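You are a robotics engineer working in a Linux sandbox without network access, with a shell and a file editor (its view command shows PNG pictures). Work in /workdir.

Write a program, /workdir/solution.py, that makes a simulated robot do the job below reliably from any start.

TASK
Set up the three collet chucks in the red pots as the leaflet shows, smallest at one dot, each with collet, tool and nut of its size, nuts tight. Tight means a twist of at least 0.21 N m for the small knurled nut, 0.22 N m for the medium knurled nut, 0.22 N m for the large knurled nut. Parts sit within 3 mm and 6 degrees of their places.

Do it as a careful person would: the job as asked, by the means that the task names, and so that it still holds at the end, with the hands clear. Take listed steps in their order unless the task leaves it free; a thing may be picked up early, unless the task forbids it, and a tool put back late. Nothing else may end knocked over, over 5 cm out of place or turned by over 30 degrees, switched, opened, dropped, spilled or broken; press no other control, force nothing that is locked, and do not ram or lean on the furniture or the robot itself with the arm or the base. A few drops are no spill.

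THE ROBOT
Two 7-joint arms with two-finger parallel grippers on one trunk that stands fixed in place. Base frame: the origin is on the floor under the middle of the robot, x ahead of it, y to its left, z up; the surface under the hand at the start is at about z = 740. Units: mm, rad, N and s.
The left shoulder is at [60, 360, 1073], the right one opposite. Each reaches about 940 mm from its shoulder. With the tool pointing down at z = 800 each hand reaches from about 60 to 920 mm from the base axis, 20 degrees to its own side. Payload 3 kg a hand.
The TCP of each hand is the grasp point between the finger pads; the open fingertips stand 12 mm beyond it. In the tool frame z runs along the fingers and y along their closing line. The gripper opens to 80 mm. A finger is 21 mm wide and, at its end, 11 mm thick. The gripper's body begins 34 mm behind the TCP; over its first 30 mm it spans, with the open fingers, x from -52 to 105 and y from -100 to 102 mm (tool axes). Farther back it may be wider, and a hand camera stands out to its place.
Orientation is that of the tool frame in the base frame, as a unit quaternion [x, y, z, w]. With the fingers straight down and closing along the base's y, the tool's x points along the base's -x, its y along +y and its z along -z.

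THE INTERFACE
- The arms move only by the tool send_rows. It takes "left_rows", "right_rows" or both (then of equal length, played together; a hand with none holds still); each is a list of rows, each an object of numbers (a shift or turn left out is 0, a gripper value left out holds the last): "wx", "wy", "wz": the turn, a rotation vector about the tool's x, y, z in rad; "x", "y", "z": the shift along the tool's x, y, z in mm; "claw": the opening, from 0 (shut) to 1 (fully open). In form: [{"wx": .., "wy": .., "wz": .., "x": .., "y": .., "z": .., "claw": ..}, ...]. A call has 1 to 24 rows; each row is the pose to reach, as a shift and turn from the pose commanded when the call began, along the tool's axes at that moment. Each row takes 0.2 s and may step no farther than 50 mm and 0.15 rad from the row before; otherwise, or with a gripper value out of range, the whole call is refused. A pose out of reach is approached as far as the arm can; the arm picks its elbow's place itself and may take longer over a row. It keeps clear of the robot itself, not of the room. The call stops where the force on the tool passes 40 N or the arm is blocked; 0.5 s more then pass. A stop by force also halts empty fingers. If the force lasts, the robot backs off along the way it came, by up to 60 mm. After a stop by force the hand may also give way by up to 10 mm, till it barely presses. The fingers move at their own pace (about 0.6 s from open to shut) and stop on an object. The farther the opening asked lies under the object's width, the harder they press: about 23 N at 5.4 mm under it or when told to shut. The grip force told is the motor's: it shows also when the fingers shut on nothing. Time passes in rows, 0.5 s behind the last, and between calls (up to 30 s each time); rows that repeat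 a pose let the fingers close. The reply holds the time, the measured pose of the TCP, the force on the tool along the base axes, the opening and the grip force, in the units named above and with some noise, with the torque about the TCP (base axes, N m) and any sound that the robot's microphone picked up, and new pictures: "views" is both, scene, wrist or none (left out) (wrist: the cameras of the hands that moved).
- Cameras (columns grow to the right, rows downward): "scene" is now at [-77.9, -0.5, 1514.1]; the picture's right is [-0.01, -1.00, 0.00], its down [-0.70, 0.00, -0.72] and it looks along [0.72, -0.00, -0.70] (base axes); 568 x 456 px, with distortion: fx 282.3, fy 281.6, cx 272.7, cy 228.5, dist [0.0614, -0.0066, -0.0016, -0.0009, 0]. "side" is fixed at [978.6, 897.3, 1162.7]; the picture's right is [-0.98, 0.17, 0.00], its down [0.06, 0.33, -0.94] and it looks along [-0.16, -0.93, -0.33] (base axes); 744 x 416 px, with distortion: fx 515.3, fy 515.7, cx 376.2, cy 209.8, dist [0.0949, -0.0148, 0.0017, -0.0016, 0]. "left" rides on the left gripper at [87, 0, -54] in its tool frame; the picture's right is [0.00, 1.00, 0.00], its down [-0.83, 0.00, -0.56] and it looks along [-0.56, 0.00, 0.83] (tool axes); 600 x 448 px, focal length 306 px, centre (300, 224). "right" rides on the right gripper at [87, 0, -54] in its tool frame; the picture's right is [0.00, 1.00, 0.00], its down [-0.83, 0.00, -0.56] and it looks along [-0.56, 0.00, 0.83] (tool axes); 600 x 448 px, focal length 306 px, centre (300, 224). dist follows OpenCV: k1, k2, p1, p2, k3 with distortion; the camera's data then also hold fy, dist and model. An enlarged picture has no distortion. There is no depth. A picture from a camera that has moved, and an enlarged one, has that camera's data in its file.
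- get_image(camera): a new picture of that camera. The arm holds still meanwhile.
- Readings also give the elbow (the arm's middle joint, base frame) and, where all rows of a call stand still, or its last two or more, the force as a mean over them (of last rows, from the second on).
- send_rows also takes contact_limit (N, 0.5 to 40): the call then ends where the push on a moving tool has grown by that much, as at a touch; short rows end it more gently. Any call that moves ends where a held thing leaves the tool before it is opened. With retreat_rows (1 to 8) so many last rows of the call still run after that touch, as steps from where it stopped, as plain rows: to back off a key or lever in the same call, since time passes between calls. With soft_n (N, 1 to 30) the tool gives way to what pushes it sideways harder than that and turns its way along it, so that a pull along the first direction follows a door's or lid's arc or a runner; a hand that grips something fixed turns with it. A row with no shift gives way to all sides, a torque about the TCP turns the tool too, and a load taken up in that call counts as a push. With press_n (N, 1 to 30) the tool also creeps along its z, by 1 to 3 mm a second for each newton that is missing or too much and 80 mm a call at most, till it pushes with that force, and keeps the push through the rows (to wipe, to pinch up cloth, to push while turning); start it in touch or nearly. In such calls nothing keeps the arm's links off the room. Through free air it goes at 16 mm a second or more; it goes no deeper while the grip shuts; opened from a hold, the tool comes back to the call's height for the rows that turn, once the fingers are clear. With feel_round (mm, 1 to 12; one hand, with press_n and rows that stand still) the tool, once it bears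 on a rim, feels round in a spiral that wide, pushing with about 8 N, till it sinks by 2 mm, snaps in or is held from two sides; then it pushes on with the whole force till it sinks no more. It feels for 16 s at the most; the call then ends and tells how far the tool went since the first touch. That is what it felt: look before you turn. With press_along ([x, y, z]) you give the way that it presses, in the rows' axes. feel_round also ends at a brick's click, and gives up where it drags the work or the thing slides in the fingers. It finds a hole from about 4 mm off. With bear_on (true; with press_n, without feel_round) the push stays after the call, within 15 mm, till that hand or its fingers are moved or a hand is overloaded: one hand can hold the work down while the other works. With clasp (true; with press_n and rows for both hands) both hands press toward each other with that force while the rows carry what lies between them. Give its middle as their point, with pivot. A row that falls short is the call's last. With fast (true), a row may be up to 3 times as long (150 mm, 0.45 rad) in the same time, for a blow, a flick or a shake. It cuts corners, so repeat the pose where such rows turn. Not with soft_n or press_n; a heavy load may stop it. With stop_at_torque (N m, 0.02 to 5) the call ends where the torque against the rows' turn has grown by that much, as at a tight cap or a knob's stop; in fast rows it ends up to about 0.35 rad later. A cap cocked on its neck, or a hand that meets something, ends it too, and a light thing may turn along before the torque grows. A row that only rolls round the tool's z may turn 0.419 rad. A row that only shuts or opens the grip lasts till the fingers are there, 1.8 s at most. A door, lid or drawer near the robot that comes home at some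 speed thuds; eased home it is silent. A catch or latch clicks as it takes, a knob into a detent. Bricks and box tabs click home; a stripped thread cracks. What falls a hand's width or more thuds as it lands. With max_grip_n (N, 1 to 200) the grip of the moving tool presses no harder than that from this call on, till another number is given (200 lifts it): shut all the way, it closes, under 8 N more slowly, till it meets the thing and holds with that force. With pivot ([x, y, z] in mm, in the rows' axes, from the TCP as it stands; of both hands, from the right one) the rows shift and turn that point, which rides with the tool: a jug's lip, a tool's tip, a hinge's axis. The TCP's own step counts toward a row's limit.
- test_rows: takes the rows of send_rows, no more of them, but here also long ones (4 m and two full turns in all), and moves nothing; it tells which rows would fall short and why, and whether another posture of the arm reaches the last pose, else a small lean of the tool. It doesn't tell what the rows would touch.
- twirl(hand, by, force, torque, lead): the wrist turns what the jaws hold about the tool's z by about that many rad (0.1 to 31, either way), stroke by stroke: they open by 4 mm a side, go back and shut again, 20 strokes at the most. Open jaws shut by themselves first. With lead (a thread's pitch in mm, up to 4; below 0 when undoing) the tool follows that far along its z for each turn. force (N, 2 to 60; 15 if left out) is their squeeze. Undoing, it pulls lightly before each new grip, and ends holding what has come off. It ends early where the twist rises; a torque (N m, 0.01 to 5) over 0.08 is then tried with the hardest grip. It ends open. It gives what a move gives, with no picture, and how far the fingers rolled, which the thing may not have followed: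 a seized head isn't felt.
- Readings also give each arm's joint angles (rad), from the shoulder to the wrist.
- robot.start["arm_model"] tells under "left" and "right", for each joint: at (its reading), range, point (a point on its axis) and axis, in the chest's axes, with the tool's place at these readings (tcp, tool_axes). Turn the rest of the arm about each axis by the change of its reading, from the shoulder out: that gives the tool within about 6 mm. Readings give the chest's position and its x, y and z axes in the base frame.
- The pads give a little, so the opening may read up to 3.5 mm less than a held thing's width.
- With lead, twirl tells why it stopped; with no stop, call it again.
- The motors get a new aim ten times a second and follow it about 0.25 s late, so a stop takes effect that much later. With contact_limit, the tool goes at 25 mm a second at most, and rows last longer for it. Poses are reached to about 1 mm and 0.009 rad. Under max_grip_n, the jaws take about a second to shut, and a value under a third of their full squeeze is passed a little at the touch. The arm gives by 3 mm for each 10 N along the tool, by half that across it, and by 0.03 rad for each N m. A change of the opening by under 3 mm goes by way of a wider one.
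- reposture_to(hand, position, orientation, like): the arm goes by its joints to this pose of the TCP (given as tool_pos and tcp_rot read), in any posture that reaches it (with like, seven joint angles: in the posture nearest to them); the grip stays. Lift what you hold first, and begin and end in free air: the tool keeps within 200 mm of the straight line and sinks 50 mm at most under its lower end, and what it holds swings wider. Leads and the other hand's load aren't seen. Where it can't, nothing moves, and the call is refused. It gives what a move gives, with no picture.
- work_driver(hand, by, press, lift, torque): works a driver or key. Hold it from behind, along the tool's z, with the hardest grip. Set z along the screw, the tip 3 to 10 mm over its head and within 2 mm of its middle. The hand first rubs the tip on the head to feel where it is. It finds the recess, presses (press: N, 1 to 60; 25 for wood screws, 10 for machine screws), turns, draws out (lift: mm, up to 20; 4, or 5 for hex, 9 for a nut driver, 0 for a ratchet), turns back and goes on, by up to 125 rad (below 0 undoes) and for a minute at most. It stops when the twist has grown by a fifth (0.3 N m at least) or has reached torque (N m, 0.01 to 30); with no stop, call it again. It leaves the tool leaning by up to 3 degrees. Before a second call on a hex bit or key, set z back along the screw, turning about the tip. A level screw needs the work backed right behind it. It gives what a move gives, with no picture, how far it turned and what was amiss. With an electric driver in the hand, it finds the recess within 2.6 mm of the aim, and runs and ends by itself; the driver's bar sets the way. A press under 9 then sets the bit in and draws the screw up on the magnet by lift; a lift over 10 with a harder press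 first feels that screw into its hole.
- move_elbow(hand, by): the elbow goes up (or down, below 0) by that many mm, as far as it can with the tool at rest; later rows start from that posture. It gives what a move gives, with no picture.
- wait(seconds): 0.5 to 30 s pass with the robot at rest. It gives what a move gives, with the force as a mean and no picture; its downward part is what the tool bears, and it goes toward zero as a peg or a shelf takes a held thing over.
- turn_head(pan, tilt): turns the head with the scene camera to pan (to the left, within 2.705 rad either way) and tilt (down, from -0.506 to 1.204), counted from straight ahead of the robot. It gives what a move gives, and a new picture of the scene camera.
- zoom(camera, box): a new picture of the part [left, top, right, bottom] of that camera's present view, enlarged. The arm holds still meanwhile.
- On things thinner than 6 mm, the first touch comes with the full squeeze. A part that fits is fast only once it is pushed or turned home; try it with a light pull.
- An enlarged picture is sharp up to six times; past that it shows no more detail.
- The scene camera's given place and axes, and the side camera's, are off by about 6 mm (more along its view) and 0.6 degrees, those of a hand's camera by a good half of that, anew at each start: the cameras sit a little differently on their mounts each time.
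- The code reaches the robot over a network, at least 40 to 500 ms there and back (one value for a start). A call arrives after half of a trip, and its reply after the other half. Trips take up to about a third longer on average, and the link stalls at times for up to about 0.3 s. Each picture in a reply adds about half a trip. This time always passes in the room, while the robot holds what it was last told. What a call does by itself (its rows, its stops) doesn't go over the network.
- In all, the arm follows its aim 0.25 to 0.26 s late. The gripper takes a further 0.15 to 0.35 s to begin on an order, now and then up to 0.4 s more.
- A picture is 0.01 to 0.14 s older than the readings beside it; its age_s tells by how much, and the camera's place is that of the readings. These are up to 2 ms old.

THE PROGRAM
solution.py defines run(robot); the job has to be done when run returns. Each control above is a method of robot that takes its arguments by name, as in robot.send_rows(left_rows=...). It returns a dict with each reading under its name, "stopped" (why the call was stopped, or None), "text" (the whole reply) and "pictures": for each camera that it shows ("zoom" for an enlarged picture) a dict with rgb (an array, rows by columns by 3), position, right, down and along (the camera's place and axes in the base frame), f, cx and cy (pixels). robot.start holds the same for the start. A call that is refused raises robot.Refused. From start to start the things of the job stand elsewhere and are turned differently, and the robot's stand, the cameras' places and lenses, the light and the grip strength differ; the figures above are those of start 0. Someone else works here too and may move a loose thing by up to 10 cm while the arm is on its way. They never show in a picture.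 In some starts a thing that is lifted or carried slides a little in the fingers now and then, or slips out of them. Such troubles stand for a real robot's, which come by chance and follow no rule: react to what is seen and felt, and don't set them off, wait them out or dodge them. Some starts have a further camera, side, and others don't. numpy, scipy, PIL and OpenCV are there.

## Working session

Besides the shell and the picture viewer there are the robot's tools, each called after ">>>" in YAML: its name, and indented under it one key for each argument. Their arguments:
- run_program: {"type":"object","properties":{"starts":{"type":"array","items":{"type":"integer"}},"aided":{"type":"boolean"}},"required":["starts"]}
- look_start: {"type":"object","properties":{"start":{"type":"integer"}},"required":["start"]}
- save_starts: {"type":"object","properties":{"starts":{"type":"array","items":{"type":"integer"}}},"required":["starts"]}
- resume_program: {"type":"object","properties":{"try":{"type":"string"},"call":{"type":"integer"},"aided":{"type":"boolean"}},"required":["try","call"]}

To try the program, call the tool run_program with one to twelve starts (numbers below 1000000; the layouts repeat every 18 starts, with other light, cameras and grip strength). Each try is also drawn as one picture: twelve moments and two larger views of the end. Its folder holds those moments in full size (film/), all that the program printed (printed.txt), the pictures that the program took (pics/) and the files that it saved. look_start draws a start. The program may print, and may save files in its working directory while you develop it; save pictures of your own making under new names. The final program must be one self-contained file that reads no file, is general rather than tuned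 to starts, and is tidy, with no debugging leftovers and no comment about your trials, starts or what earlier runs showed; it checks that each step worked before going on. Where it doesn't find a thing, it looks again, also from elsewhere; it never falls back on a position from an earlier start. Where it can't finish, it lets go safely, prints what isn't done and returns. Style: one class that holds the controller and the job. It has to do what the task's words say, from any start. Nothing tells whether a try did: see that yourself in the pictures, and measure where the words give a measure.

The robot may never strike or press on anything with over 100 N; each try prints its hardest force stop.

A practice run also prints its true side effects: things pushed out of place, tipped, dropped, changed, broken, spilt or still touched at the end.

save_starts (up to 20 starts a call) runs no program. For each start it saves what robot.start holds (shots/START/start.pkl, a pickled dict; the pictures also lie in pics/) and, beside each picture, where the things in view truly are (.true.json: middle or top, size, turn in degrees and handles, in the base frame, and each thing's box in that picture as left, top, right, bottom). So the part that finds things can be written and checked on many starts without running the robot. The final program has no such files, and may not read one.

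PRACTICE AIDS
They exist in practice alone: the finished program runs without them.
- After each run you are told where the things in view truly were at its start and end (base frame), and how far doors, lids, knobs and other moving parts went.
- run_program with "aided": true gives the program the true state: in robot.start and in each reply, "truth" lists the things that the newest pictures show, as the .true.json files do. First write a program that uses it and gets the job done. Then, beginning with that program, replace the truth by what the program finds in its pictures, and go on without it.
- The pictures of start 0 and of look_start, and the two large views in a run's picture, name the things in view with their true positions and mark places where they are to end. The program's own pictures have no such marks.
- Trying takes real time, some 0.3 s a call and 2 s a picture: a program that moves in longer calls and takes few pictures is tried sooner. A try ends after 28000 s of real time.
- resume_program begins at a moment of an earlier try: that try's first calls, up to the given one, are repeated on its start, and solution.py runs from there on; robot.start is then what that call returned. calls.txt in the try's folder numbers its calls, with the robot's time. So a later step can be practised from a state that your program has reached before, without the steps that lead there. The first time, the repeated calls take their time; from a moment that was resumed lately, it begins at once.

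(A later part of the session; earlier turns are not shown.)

```bash
cd /workdir && ls && ls src dev runs | head -150 && wc -l src/*
```

```text
build.sh
dev
pics
runs
shots
sol.py
solution.py
src
start0
tmp
dev:
ba.py
base.py
col.py
data.py
draw.py
e1.py
e10.py
e11.py
e12.py
e13.py
e14.py
e2.py
e3.py
e4.py
e5.py
e6.py
e7.py
e8.py
e9.py
ed.py
fake.py
lib.py
mont.py
pre.py
rect.py
show.sh
t1.py
t2.py
t3.py
t4.py
t5.py
t6.py
t7.py
u1.py
u10.py
u11.py
u12.py
u13.py
u14.py
u15.py
u16.py
u2.py
u3.py
u4.py
u5.py
u6.py
u7.py
u8.py
u9.py
v1.py
v10.py
v2.py
v3.py
v4.py
v5.py
v6.py
v7.py
v8.py
v9.py

runs:
002_start2
003_start2
004_start2
005_start2
006_start2
007_start2
008_start0
009_start1
009_start11
009_start13
009_start15
009_start17
009_start2
009_start3
009_start4
009_start5
009_start6
009_start7
009_start8
010_start10
010_start12
010_start14
010_start16
010_start9
011_start1
011_start13
011_start3
012_start1
012_start3
012_start4
012_start9
013_start3
014_start9
015_start9
016_start3
016_start9
017_start0
017_start11
017_start17
017_start4
017_start7
017_start8
018_start1
018_start3
019_start0
019_start10
019_start11
019_start13
019_start17
019_start2
019_start3
019_start5
019_start6
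019_start7
019_start8
019_start9
020_start8
021_start10
021_start3
022_start10
023_start10
023_start8
024_start13
024_start2

src:
a_head.py
b_init.py
c_see.py
d_parts.py
e_move.py
f_plan.py
g_job.py
z_debug.py
  188 src/a_head.py
   25 src/b_init.py
  344 src/c_see.py
  310 src/d_parts.py
  207 src/e_move.py
  134 src/f_plan.py
  296 src/g_job.py
   91 src/z_debug.py
 1595 total
```

```bash
cd /workdir && cat src/a_head.py src/b_init.py src/g_job.py
```

```text
"""Sets up three collet chucks in the red pots: chucks, collets, tools, then nuts, tightened.

The hand cameras survey the table and are calibrated against each other and the pots. Every part
is a solid of revolution whose outline is fitted to the edges in the pictures. Grasps and paths
are chosen on a height map of what was found. Each part is handled until it is seen in its seat.
Units are mm, rad, N and s; heights in the constants count from the table.
"""
import itertools
from types import SimpleNamespace as Record

import cv2
import numpy as np
from scipy.optimize import least_squares, linear_sum_assignment
from scipy.spatial.transform import Rotation

HANDS = {'left': 1, 'right': -1}
UP, RISE = np.array([0., 0., 1.]), np.array([0., 0., 1., 0., 0., 0.])
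SIZES = ('small', 'medium', 'large')
KINDS = ('chuck', 'collet', 'tool', 'nut')

# The height map and the colour votes share this grid over the work area.
CELL, CORNER, GRID = 2., np.array([150., -760.]), (760, 530)

# Fixtures.
TABLE = 740.
POT_PITCH, POT_TOP, POT_RADIUS, POT_BORE, KEY_OFFSET, KEY_HEIGHT = 90., 63.3, 27., 16.2, 21.5, 7.
PLATE, DOT_RADIUS, DOT_PITCH, DOT_OFFSET = (270., 85., 11.4), 5.6, 15., 34.
LEAFLET_WIDTH, LEAFLET_DEPTH, LEAFLET_HEIGHT, LEAFLET_SLOPE = 420., 193., 265., np.radians(65)
RACKS = {'chuck': Record(foot=(250., 100., 5.), block=(250., 70., 58.), floor=9., pitch=85.),
         'collet': Record(foot=(190., 38., 5.), block=(160., 38., 12.), floor=5., pitch=56.),
         'tool': Record(foot=(190., 36., 5.), block=(160., 35., 32.), floor=5., pitch=56.)}

# Parts, by size.
NOSE_RADIUS, FLANGE_RADIUS, FLANGE, CHUCK_LENGTH = (11., 12.5, 16.), 23., (50.4, 66.4), 102.4
SLOT_HALF_WIDTH, SLOT_FLOOR, CHUCK_BALANCE = 8.3, 16.1, 57.
COLLET_RADIUS, COLLET_FOOT, COLLET_LENGTH = (8.5, 10.5, 13.), (5.95, 7.45, 9.65), (27.5, 31.5, 34.)
TOOL_RADIUS, TOOL_LENGTH = (4., 5., 6.), (66., 70., 72.)
NUT_RADIUS, NUT_LENGTH, NUT_TRAVEL, THREAD_PITCH = (14., 17., 21.), 22.5, 6., 1.5
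SEAT_TOP = {'chuck': 116.4, 'collet': 126., 'tool': 164., 'nut': 136.}
# The twist that shows a nut has met its seat, and the twist aimed for: half as much again as is needed.
TWIST_FELT, TWIST_ASKED = .11, .33
# How far above its seat a part may be let go, and how deep it goes in from the first possible touch.
EARLY = {'chuck': 1., 'collet': 5., 'tool': 5., 'nut': 1.}
ENTRY = {'chuck': lambda size: 47., 'collet': lambda size: COLLET_LENGTH[size] - 9.6,
         'tool': lambda size: TOOL_LENGTH[size] - 38., 'nut': lambda size: 50.5}
# How far short of its seat a part that has slid in the fingers may stop and still be in.
DROP_IN = {'chuck': 9., 'collet': 9., 'tool': 13., 'nut': 9.}
MOVE_COST, MOST_TRIES, WRING_STROKES = 3., 9, 8

# The share of an outline that must lie on edges for a part to count as seen, and as plainly standing.
SEEN, PLAIN = .25, .3
# The least length of outline that must do so, less a fifth of all in view.
LEAST_MERIT = {'chuck': 30., 'collet': 11., 'tool': 3.5, 'nut': 17.}

# The robot.
CAMERA_AT, CAMERA_PITCH, CAMERA_FOCAL = np.array([87., 0., -53.]), np.radians(34.2), 305.8
CAMERA_AXES = np.array([[0, -np.cos(CAMERA_PITCH), -np.sin(CAMERA_PITCH)], [1, 0, 0],
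                        [0, -np.sin(CAMERA_PITCH), np.cos(CAMERA_PITCH)]])
PICTURE = np.array([600, 448])
PAD_HALF, PAD_AHEAD = 8.75, 3.25
FINGER = (((-9, 9), (0, 13), (-6, 12)), ((-10.5, 10.5), (3, 20), (-15, -6)), ((-10.5, 10.5), (8, 27), (-34, -15)))
BODY = (((-22, 22), (-102, 102), (-44, -34)), ((-31, 31), (-102, 102), (-108, -44)),
        ((-52, -30), (-18, 18), (-82, -42)), ((76, 115), (-15, 15), (-86, -47)), ((30, 80), (-15, 15), (-100, -68)))
SHOULDER, UPPER_ARM, FOREARM, FOREARM_KINK = np.array([60., 360., 1073.]), 326.6, 392.8, .21
WRIST_BACK, WRIST_ASIDE, ARM_RADIUS, ELBOW_RADIUS, ELBOW_SWAY = 207., 88., 56., 92., .5
ROLL_RANGE = (-3.648, 2.077)
# Room to keep beside and under the fingers, the hand's body and the arm.
CLOSE, ROOMY, WIDE = ((2, .8), (6, 2), (12, 8)), ((6, .8), (14, 6), (24, 20)), ((14, 15), (24, 15), (30, 20))
YAWS = np.radians(np.arange(0, 360, 15))
# How the hand may be rolled round a lying part and skewed across it, to fit between other things.
DODGES = np.radians(list(itertools.product((0, -8, 8, -16, 16, -26, 26), (0, -10, 10, -20, 20))))
SURVEY = ((330, 380, -.3, 9), (350, 80, .1, 9), (560, 170, 1.1, 22), (600, 430, -1.57, 0),
          (740, 60, -2.6, 22), (800, 330, -2.9, 19))
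SURVEY_HEIGHT, PARK = 1130., np.array([350., 520., 1080.])


def unit(v):
    return v / np.maximum(np.linalg.norm(v, axis=-1, keepdims=True), 1e-9)


def wrap(angle, period=2 * np.pi):
    return (angle + period / 2) % period - period / 2


def turn(vector):
    return Rotation.from_rotvec(vector).as_matrix()


def heading(azimuth):
    return np.stack([np.cos(azimuth), np.sin(azimuth), np.zeros_like(azimuth)], -1)


def tilted(tilt, azimuth):
    """The axis that is tipped from the vertical by tilt toward azimuth."""
    return heading(azimuth) * np.sin(tilt) + UP * np.cos(tilt)


def attitude(angles):
    """Tool axes for a yaw, a lean of the fingers toward heading(yaw + pi), and a cant of their closing line."""
    return Rotation.from_euler('ZXY', np.asarray(angles)[..., [0, 2, 1]] + (0, 0, np.pi)).as_matrix()


def angles_of(axes):
    return np.stack([np.arctan2(-axes[..., 0, 1], axes[..., 1, 1]), np.arctan2(axes[..., 2, 0], -axes[..., 2, 2]),
                     np.arcsin(axes[..., 2, 1])], -1)


def solid(skin, hollow, circles, faint=()):
    """A solid of revolution: its outside upward, its inside downward, and its plain and faint circles.

    All are given as pairs of radius and height.
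    """
    skin, section = np.array(skin, float), np.array(skin + hollow, float)
    rings, limbs = [], []
    for r, z in (*circles, *faint):
        count, weight = int(np.clip(2.5 * r, 16, 48)), .35 if (r, z) in faint else 1.
        rings += [(r, z, a, weight * 2 * np.pi * r / count) for a in np.arange(count) * 2 * np.pi / count]
    for (r0, z0), (r1, z1) in zip(skin, skin[1:]):
        count = int((z1 - z0) / 2.5)
        limbs += [(r0 + (r1 - r0) * t, z0 + (z1 - z0) * t, (r1 - r0) / (z1 - z0), side, (z1 - z0) / count)
                  for t in (np.arange(count) + .5) / max(count, 1) for side in (-1, 1)]
    radius, length = section.max(0)
    filled = np.zeros((int(length * 4) + 9, int(radius * 8) + 17), np.uint8)
    for side in (-1, 1):
        cv2.fillPoly(filled, [np.round(section * (4 * side, 4) + (filled.shape[1] // 2, 4)).astype(np.int32)], 1)
    inside = cv2.erode(filled, np.ones((3, 3), np.uint8))[:, filled.shape[1] // 2:] > 0
    hull = np.vstack([(0, 0), skin, (0, length)])
    cloud = [(r * np.cos(a), r * np.sin(a), z) for p, q in zip(hull, hull[1:])
             for r, z in np.linspace(p, q, int(np.linalg.norm(q - p) / 1.4) + 2)
             for a in np.linspace(0, 2 * np.pi, int(4.5 * r) + 2)]
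    return Record(rings=np.array(rings), limbs=np.array(limbs).reshape(-1, 5), inside=inside,
                  skin=skin, cloud=np.array(cloud), radius=radius, length=length)


def box(x, y, z, step):
    """Points on the faces of a box."""
    grid = np.stack(np.meshgrid(*[np.linspace(a, b, int(np.ceil(abs(b - a) / step)) + 1) for a, b in (x, y, z)]), -1)
    points = grid.reshape(-1, 3)
    return points[((points == points.min(0)) | (points == points.max(0))).any(1)]


def placed(points, pose):
    """Points of a solid's own frame, in the frame that its pose is given in."""
    first = unit(np.cross(pose.axis, (.36, .48, .8)))
    return pose.foot + points @ np.stack([first, np.cross(pose.axis, first), pose.axis])


def shape_of(kind, size):
    nose, collet, tool = NOSE_RADIUS[size], COLLET_RADIUS[size], TOOL_RADIUS[size]
    if kind == 'chuck':
        (low, high), top, r = FLANGE, CHUCK_LENGTH, FLANGE_RADIUS
        flange = [(r, low + .6), (r, low + 6.8), (r, high - 5.2), (r, high - .7)]
        crown = [(nose, high), (nose, top - 11.2), (nose, top - .7), (nose - .9, top)]
        return solid([(8.8, 0), (15.9, low - 2), (15.9, low), *flange, *crown],
                     [(collet + .7, top), (collet, top - .7), (collet - 3, top - 22), (0, top - 22), (0, 0)],
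                     [(8.8, 0), *flange, *crown, (collet, top - .7)])
    if kind == 'collet':
        top = COLLET_LENGTH[size]
        foot, crown = (COLLET_FOOT[size], .3), [(collet, top - 1.6), (collet - 1.25, top)]
        bore = [(tool + .2, top - .8), (tool + .2, 0)]
        return solid([(foot[0] - .3, 0), foot, (collet, top - 11), *crown], [(tool + 1, top), *bore], [foot, *crown, *bore])
    if kind == 'tool':
        top, tool = TOOL_LENGTH[size], tool - .1
        tip = ([(tool, top - 2.4)], [(tool, top - 17.5), (tool, top - 8.8), (2, top - 8.6), (2, top)], [(tool, top - 5.5)])
        plain, fluted = (tip[size], []) if size == 1 else ([], tip[size])
        return solid([(tool, 0), *tip[size], (0, top)], [(0, 0)], [(tool, 0), *plain], fluted)
    r, top = NUT_RADIUS[size] - .15, NUT_LENGTH
    skin, hole = [(r - .4, 0), (r, .4), (r, top - 2.3), (r - 2.15, top)], [(tool + .85, top - .9), (tool + .85, top - 3.6)]
    return solid(skin, [(tool + 1.7, top), *hole, (nose, top - 3.6), (nose, 0)], [*skin[1:], *hole, (nose, 0)])


def grips_of(kind, size):
    """Where a part can be held: height of the pads' middle, width, and least and most slant of the hand in degrees."""
    if kind == 'chuck':
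        return (85., 2 * NOSE_RADIUS[size], 0, 90), (np.mean(FLANGE), 2 * FLANGE_RADIUS, 50, 130)
    if kind == 'collet':
        length, width = COLLET_LENGTH[size], 2 * COLLET_RADIUS[size]
        return (length - 1.5, width, 0, 100), (length - 7, width, 0, 180)
    if kind == 'tool':
        length, width = TOOL_LENGTH[size], 2 * TOOL_RADIUS[size]
        return (length - 18, width, 0, 120), (length / 2, width, 50, 130)
    return (NUT_LENGTH - .8, 2 * NUT_RADIUS[size], 0, 50), (NUT_LENGTH / 2, 2 * NUT_RADIUS[size], 0, 180)


class Trouble(Exception):
    """A step did not go as planned."""


class Fitter:
    """The controller and the job."""

    def __init__(self, robot):
        self.robot = robot
        self.state = dict(robot.start)
        self.mount, self.mount_weight = {hand: np.zeros(6) for hand in HANDS}, None
        self.pots, self.row, self.holes = None, 0., {}
        self.bench = self.leaflet = self.first_survey = None
        self.ground = np.zeros(GRID, np.float32)
        self.heights = self.layers = self.widened = None
        self.parts = {(kind, size): Record(kind=kind, size=size, name=f'{SIZES[size]} {kind}',
                                           shape=shape_of(kind, size), grips=grips_of(kind, size), pose=None,
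                                           first=None, done=False, doubtful=False, jammed=False, failed=[], tries=0)
                      for kind in KINDS for size in range(3)}
        self.spots, self.carrying = [], None
        wall, mouth = [(POT_RADIUS, 0), (POT_RADIUS, POT_TOP - PLATE[2])], (POT_BORE, POT_TOP - PLATE[2])
        self.pot_shape = solid(wall, [mouth, (9, 3), (0, 3), (0, 0)], [*wall, mouth])
        self.finger = np.vstack([box(*extent, 4.) for extent in FINGER])
        collar = [np.c_[radius * heading(YAWS)[:, :2], np.full(len(YAWS), -back)]
                  for radius in (45, 68, 90) for back in (108, 140)]
        self.body = np.vstack([box(*extent, 10.) for extent in BODY] + collar)
        self.bowl = np.vstack([-UP, *(tilted(tilt, YAWS[::step]) for tilt, step in ((2.5, 4), (2, 2), (1.57, 2)))])
        self.chart()

    # ---------------------------------------------------------------- handling

    def take(self, move):
        """Grips a part after a last look from just above it, and notes its pose in the hand."""
        part, hand, (height, width, *_) = move.part, move.hand, move.grip
        self.chart(part)
        lift = max(-self.headroom(hand, move.take[None], 80., ROOMY)[0], 40.)
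        self.travel(hand, move.take + RISE * lift, gap=80)
        shot = self.shoot(hand, self.middle(part), part.shape.length * .55 + 22)
        seen = self.polish(shot[1:2], part.shape, part.pose, 4 * np.eye(6)[:2], (4., 2.))
        seen = self.polish(shot[2:], part.shape, seen, 4 * np.eye(6)[:2], (1.6, 1.))
        shift = (seen.foot - part.pose.foot) / 2
        if seen.match < .6 * part.pose.match or np.linalg.norm(shift) > 1:
            shift = 0 * shift
            if not any(np.linalg.norm(other.take[:3] - move.take[:3]) < 20 for other in part.failed[-2:-1]):
                raise Trouble(f'the {part.name} may have been moved')
        stance = move.take + np.r_[shift, 0, 0, 0]
        self.go(hand, stance + RISE * lift, gap=move.open)
        self.trim(hand, stance + RISE * lift, 1.)
        if self.follow(hand, stance + RISE * 3, step=5., contact_limit=6):
            raise Trouble(f'the hand met something beside the {part.name}')
        self.follow(hand, stance, contact_limit=4)
        if self.tool(hand)[0][2] > stance[2] + 2.5:
            raise Trouble(f'the hand did not get down to the {part.name}')
        self.carrying = Record(move=move, back=stance)
        gap = self.grip(hand, 0)
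        if part.kind == 'chuck' and height > FLANGE[1]:
            self.check_size(part, gap)
        if not width - 4.2 < gap < width + 1.5:
            raise Trouble(f'the fingers closed to {gap} mm on the {part.name}')
        place, axes = self.tool(hand)
        axis = unit(part.pose.axis @ axes * (1, 0, 1))
        pads = (part.pose.foot + shift + part.pose.axis * height - place) @ axes * (1, 0, 1)
        self.carrying.hold = Record(foot=pads - axis * height, axis=axis)

    def check_size(self, part, gap):
        """Exchanges two chucks in the records if the width of the nose in the fingers is that of the other."""
        for size, radius in enumerate(NOSE_RADIUS):
            other = self.parts['chuck', size]
            if other is not part and not other.done and abs(gap + .2 - 2 * radius) < .8:
                part.pose, other.pose, other.doubtful = other.pose, part.pose, True
                raise Trouble(f'the {part.name} is really the {other.name}')

    def load(self):
        """Points of the part in the hand, in the tool's frame."""
        return placed(self.carrying.move.part.shape.cloud[::12], self.carrying.hold)

    def swings(self, move, hold):
        """The angles by which a part may have swung between the pads: far only where a chuck's weight pulls it."""
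        part, play = move.part, 0 if move.part.kind == 'tool' else 8
        levers = [np.cross(attitude(stance[3:])[2], hold.axis * (CHUCK_BALANCE - move.grip[0]))[1]
                  for stance in (move.take, self.stance(move.hand)) if part.kind == 'chuck'] or [0]
        return np.radians(np.arange(-64 if min(levers) < -8 else -play, (64 if max(levers) > 8 else play) + 1, 2))

    def fit_hold(self, shot, part, pose, pads, closing, swings):
        """The best pose for a part that may have slid down between the pads or swung about their closing line."""
        tried, freedom, aside = [], np.zeros((4, 6)), unit(np.cross(closing, UP))
        shifts = np.array([UP * z + aside * x for z in np.arange(-14, 3.1) for x in np.arange(-4, 4.1)])
        for angle in swings:
            swing = turn(closing * angle)
            swung = Record(foot=pads + swing @ (pose.foot - pads), axis=swing @ pose.axis)
            found, total = self.support(shot[1:2], lambda view: self.outline(view, part.shape, swung), shifts)
            merit = found / total - np.linalg.norm(shifts * (.006, .006, .002), axis=1) - .06 * abs(angle)
            tried.append(Record(foot=swung.foot + shifts[merit.argmax()], axis=swung.axis, merit=merit.max()))
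        freedom[:3, :3], freedom[3, 3:] = (UP, closing * .5, aside * .5), closing * .02 * (len(swings) > 1)
        fits = [pose] + sorted(tried, key=lambda pose: -pose.merit)[:3]
        for view in shot[1:]:
            fits = [self.polish([view], part.shape, fit, freedom, (1.6, 1.)) for fit in fits]
        return max(fits, key=lambda fit: fit.match + .02 * (fit is fits[0]))

    def check_hold(self):
        """Looks at the part in the hand; if it has slid, notes its new pose there and says so."""
        move, hold = self.carrying.move, self.carrying.hold
        part, hand, (place, axes) = move.part, move.hand, self.tool(move.hand)
        if self.state[f'{hand}_finger_gap'] < move.grip[1] - 5:
            raise Trouble(f'the {part.name} has left the fingers')
        pose = Record(foot=place + axes @ hold.foot, axis=axes @ hold.axis)
        shot = self.shoot(hand, pose.foot + pose.axis * part.shape.length / 2, part.shape.length * .45 + 16)
        seen = self.fit_hold(shot, part, pose, pose.foot + pose.axis * move.grip[0], axes[:, 1], self.swings(move, hold))
        if seen.match < .8 * SEEN:
            raise Trouble(f'the {part.name} sits askew in the fingers')
        slid = np.linalg.norm(seen.foot - pose.foot) > 2.2 or np.linalg.norm(seen.axis - pose.axis) > .035
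        if slid:
            self.carrying.hold = Record(foot=(seen.foot - place) @ axes, axis=seen.axis @ axes)
        return slid

    def slant(self):
        return np.arctan2(self.carrying.hold.axis[0], -self.carrying.hold.axis[2])

    def aim(self):
        """The stance that brings the part in the hand to its target, the yaw as planned."""
        move = self.carrying.move
        yaw, axis = move.put[3], move.target.axis
        angles = yaw, wrap(self.slant() + np.arctan2(axis @ heading(yaw), axis[2])), 0
        return np.r_[move.target.foot - attitude(angles) @ self.carrying.hold.foot, angles]

    def hover(self, height):
        """Brings the part in the hand over its target, until a look shows that it has not slid on the way."""
        for _ in range(3):
            if not self.check_hold():
                break
            self.go(self.carrying.move.hand, self.aim() + RISE * height, step=15.)
        return self.aim()

    def lower(self, hand, stance, limit):
        """Lowers a held part until it bears, slowly at the last; gives how far above the stance that was."""
        if self.tool(hand)[0][2] < stance[2] + 4 or not self.follow(hand, stance + RISE * 3, step=5., contact_limit=limit):
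            self.follow(hand, stance - RISE * 1.5, step=1.5, contact_limit=limit)
        return self.tool(hand)[0][2] - stance[2]

    def insert(self, part, hand):
        """Lowers a held part into its seat from just above, feeling for the way in if it meets a rim."""
        depth, limit = ENTRY[part.kind](part.size), 8 if part.kind == 'chuck' else 4
        for _ in range(3):
            stance = self.hover(depth + 20)
            self.go(hand, stance + RISE * (depth + 11))
            self.trim(hand, stance + RISE * (depth + 11))
            short = self.lower(hand, stance, limit)
            if short > DROP_IN[part.kind] and part.kind != 'chuck':
                self.call('send_rows', **{f'{hand}_rows': [{'z': 0.}] * 3}, press_n=6, feel_round=4,
                          press_along=list(-self.tool(hand)[1][2]))
                short = self.lower(hand, np.r_[self.stance(hand)[:2], stance[2:]], limit)
            if short < DROP_IN[part.kind]:
                return
            self.go(hand, np.r_[self.stance(hand)[:2], stance[2] + depth + 20, stance[3:]], step=10.)
        raise Trouble(f'the {part.name} did not go in')

    def carry(self, move):
        """Takes the part in the hand to its target, or to another if it has swung; gives the move as it was made."""
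        part, hand = move.part, move.hand
        self.go(hand, self.stance(hand) + RISE * (90 if part.kind == 'chuck' else 30), step=10.)
        if part.kind == 'chuck' and self.check_hold():
            slant = 5 * round(np.degrees(self.slant()) / 5)
            if slant != move.key[2]:
                move = self.plan(part, {(*move.key[:2], slant, None): [(0, self.stance(hand), move.open)]})
                self.carrying.move = move
        if self.at_pot(part, move.target):
            self.travel(hand, self.aim() + RISE * (ENTRY[part.kind](part.size) + 20), self.load())
            self.insert(part, hand)
        else:
            self.travel(hand, self.aim() + RISE * 40, self.load())
            self.lower(hand, self.hover(40), 4)
        return move

    def handle(self, part):
        """Makes one move with a part and looks where it has come to."""
        move = self.plan(part)
        hand = move.hand
        part.failed.append(move)
        self.take(move)
        self.chart(part, (False, False, False))
        if (part.kind == 'chuck' and self.at_pot(part) and self.at_pot(part, move.target)
                and abs(move.put[4] - move.take[4]) < .02):
            self.go(hand, self.stance(hand) + RISE * 3)
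            self.go(hand, np.r_[self.aim()[:2], self.tool(hand)[0][2], self.aim()[3:]])
            self.lower(hand, self.aim(), 8)
        else:
            move = self.carry(move)
        part.pose, part.failed = Record(foot=move.target.foot, axis=move.target.axis), []
        self.let_go(hand, move.release)
        self.look_again(part)

    def let_go(self, hand, gap):
        self.grip(hand, gap)
        self.carrying = None
        self.go(hand, self.stance(hand) + RISE * 45, step=15.)

    def rise_of(self, part):
        """How far a part in its pot stands above its seat; None if it is elsewhere or awry."""
        if part.pose and part.pose.axis[2] > np.cos(np.radians(5)):
            top, seat = part.pose.foot + part.pose.axis * part.shape.length, self.seat(part)
            if np.linalg.norm(top[:2] - seat.foot[:2]) < 2.5:
                return top[2] - TABLE - SEAT_TOP[part.kind]
        return None

    def twirl(self, hand, angle):
        """Runs a nut down by an angle or until it resists; tells whether it took the whole twist."""
        for by in np.full(2, angle / 2) if angle > 14 else [angle]:
            stopped = self.call('twirl', hand=hand, by=float(by), lead=THREAD_PITCH, torque=TWIST_ASKED)['stopped']
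            if stopped:
                return 'torque asked' in stopped
        return False

    def wring(self, hand, start, gap):
        """Tightens a nut by slow strokes with the hardest grip; tells whether it was felt to bear on its seat.

        Fingers too weak for the whole twist slip round the nut, but draw it tighter with each stroke.
        """
        def stroke(twist):
            self.go(hand, start)
            self.grip(hand, 0)
            rows = [{'wz': float(angle)} for angle in np.cumsum([.03] * 8 + [.11] * 16)]
            stopped = self.call('send_rows', **{f'{hand}_rows': rows}, stop_at_torque=twist)['stopped']
            self.grip(hand, gap)
            return bool(stopped)

        bears = any(stroke(TWIST_FELT) for _ in range(3))
        for _ in range(WRING_STROKES if bears else 0):
            if stroke(TWIST_ASKED):
                break
        return bears

    def tighten(self, part):
        """Screws down a nut that sits on its thread; it is done if it bears and is seen to have come down."""
        self.chart(part, (False, True, True))
        way, gap = np.clip(self.rise_of(part) + NUT_TRAVEL, 0, NUT_TRAVEL), part.grips[0][1] + 14
        centre = np.r_[self.seat(part).foot[:2], TABLE + SEAT_TOP['nut'] - NUT_TRAVEL + 6]
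        hand = min(HANDS, key=lambda hand: np.linalg.norm(centre - SHOULDER * (1, HANDS[hand], 1)))
        down = np.r_[centre, self.bearing(hand, centre) + HANDS[hand] * np.mean(ROLL_RANGE) + 1, 0, 0]
        start = down + RISE * way * .75
        self.travel(hand, start + RISE * 45, gap=gap)
        self.trim(hand, start + RISE * 45, 1.)
        if self.follow(hand, start, step=5., contact_limit=5):
            raise Trouble(f'the hand met something over the {part.name}')
        if part.jammed:
            self.call('twirl', hand=hand, by=-4, lead=-THREAD_PITCH)
            self.grip(hand, gap)
        self.trim(hand, start)
        bears = self.twirl(hand, 2 * np.pi * way / THREAD_PITCH + 1.5) or self.wring(hand, down, gap)
        self.go(hand, self.stance(hand) + RISE * 45, step=15.)
        self.look_again(part)
        rise = self.rise_of(part)
        part.done = bears and rise is not None and abs(rise + NUT_TRAVEL) < 1.5
        part.jammed = bears and not part.done
        if not part.done:
            raise Trouble(f'the {part.name} is not tight')

    def advance(self, part):
        """Takes the next step with a part whose pose is known."""
        rise = self.rise_of(part)
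        if part.kind == 'nut' and rise is not None and rise < 2.5:
            self.tighten(part)
        elif not self.seated(part):
            self.handle(part)
        part.done = part.done or self.seated(part)

    def seated(self, part):
        rise = self.rise_of(part)
        return part.kind != 'nut' and rise is not None and abs(rise) < 2

    def recover(self):
        """Gets the hands clear after a step went wrong, putting back what is held."""
        if self.carrying:
            part, hand, back = self.carrying.move.part, self.carrying.move.hand, self.carrying.back
            if self.state[f'{hand}_finger_gap'] > 2:
                self.chart(part, (False, False, False))
                if np.linalg.norm(self.stance(hand) - back) > 3:
                    self.follow(hand, *self.route(hand, self.stance(hand), back + RISE * 60, self.load()))
                    self.lower(hand, back, 4)
                self.grip(hand, self.state[f'{hand}_finger_gap'] + 10)
            self.carrying = None
        for hand in HANDS:
            if self.tool(hand)[0][2] < TABLE + 200:
                self.follow(hand, self.stance(hand) + RISE * 60, step=15.)

    def set_up(self, kind):
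        """Works on the three parts of a kind in turn until each is seen in its place."""
        parts = [part for part in self.parts.values() if part.kind == kind]
        while todo := [part for part in parts if not part.done and part.tries < MOST_TRIES]:
            part = min(todo, key=lambda part: (bool(part.pose) and not part.doubtful, part.tries))
            try:
                if not part.pose:
                    self.search(kind)
                    part.tries += 0 if part.pose else MOST_TRIES / 3
                elif part.doubtful:
                    self.look_again(part)
                else:
                    self.advance(part)
                    part.tries += .4
            except Trouble as trouble:
                print(f'{trouble}; trying again')
                part.tries, part.doubtful = part.tries + 1, True
                self.recover()
        if not all(part.done for part in parts):
            raise Trouble(f'not every {kind} could be set up')

    def run(self):
        try:
            self.calibrate()
            for kind in KINDS:
                self.set_up(kind)
        except Trouble as trouble:
            print(f'Giving up: {trouble}')
        try:
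            self.recover()
            self.chart()
            for hand in HANDS:
                self.park(hand)
        except Trouble as trouble:
            print(f'Could not park: {trouble}')
        missing = [part.name for part in self.parts.values() if not part.done]
        print('Not done: ' + ', '.join(missing) if missing else 'All three chucks are set up.')


def run(robot):
    Fitter(robot).run()
```

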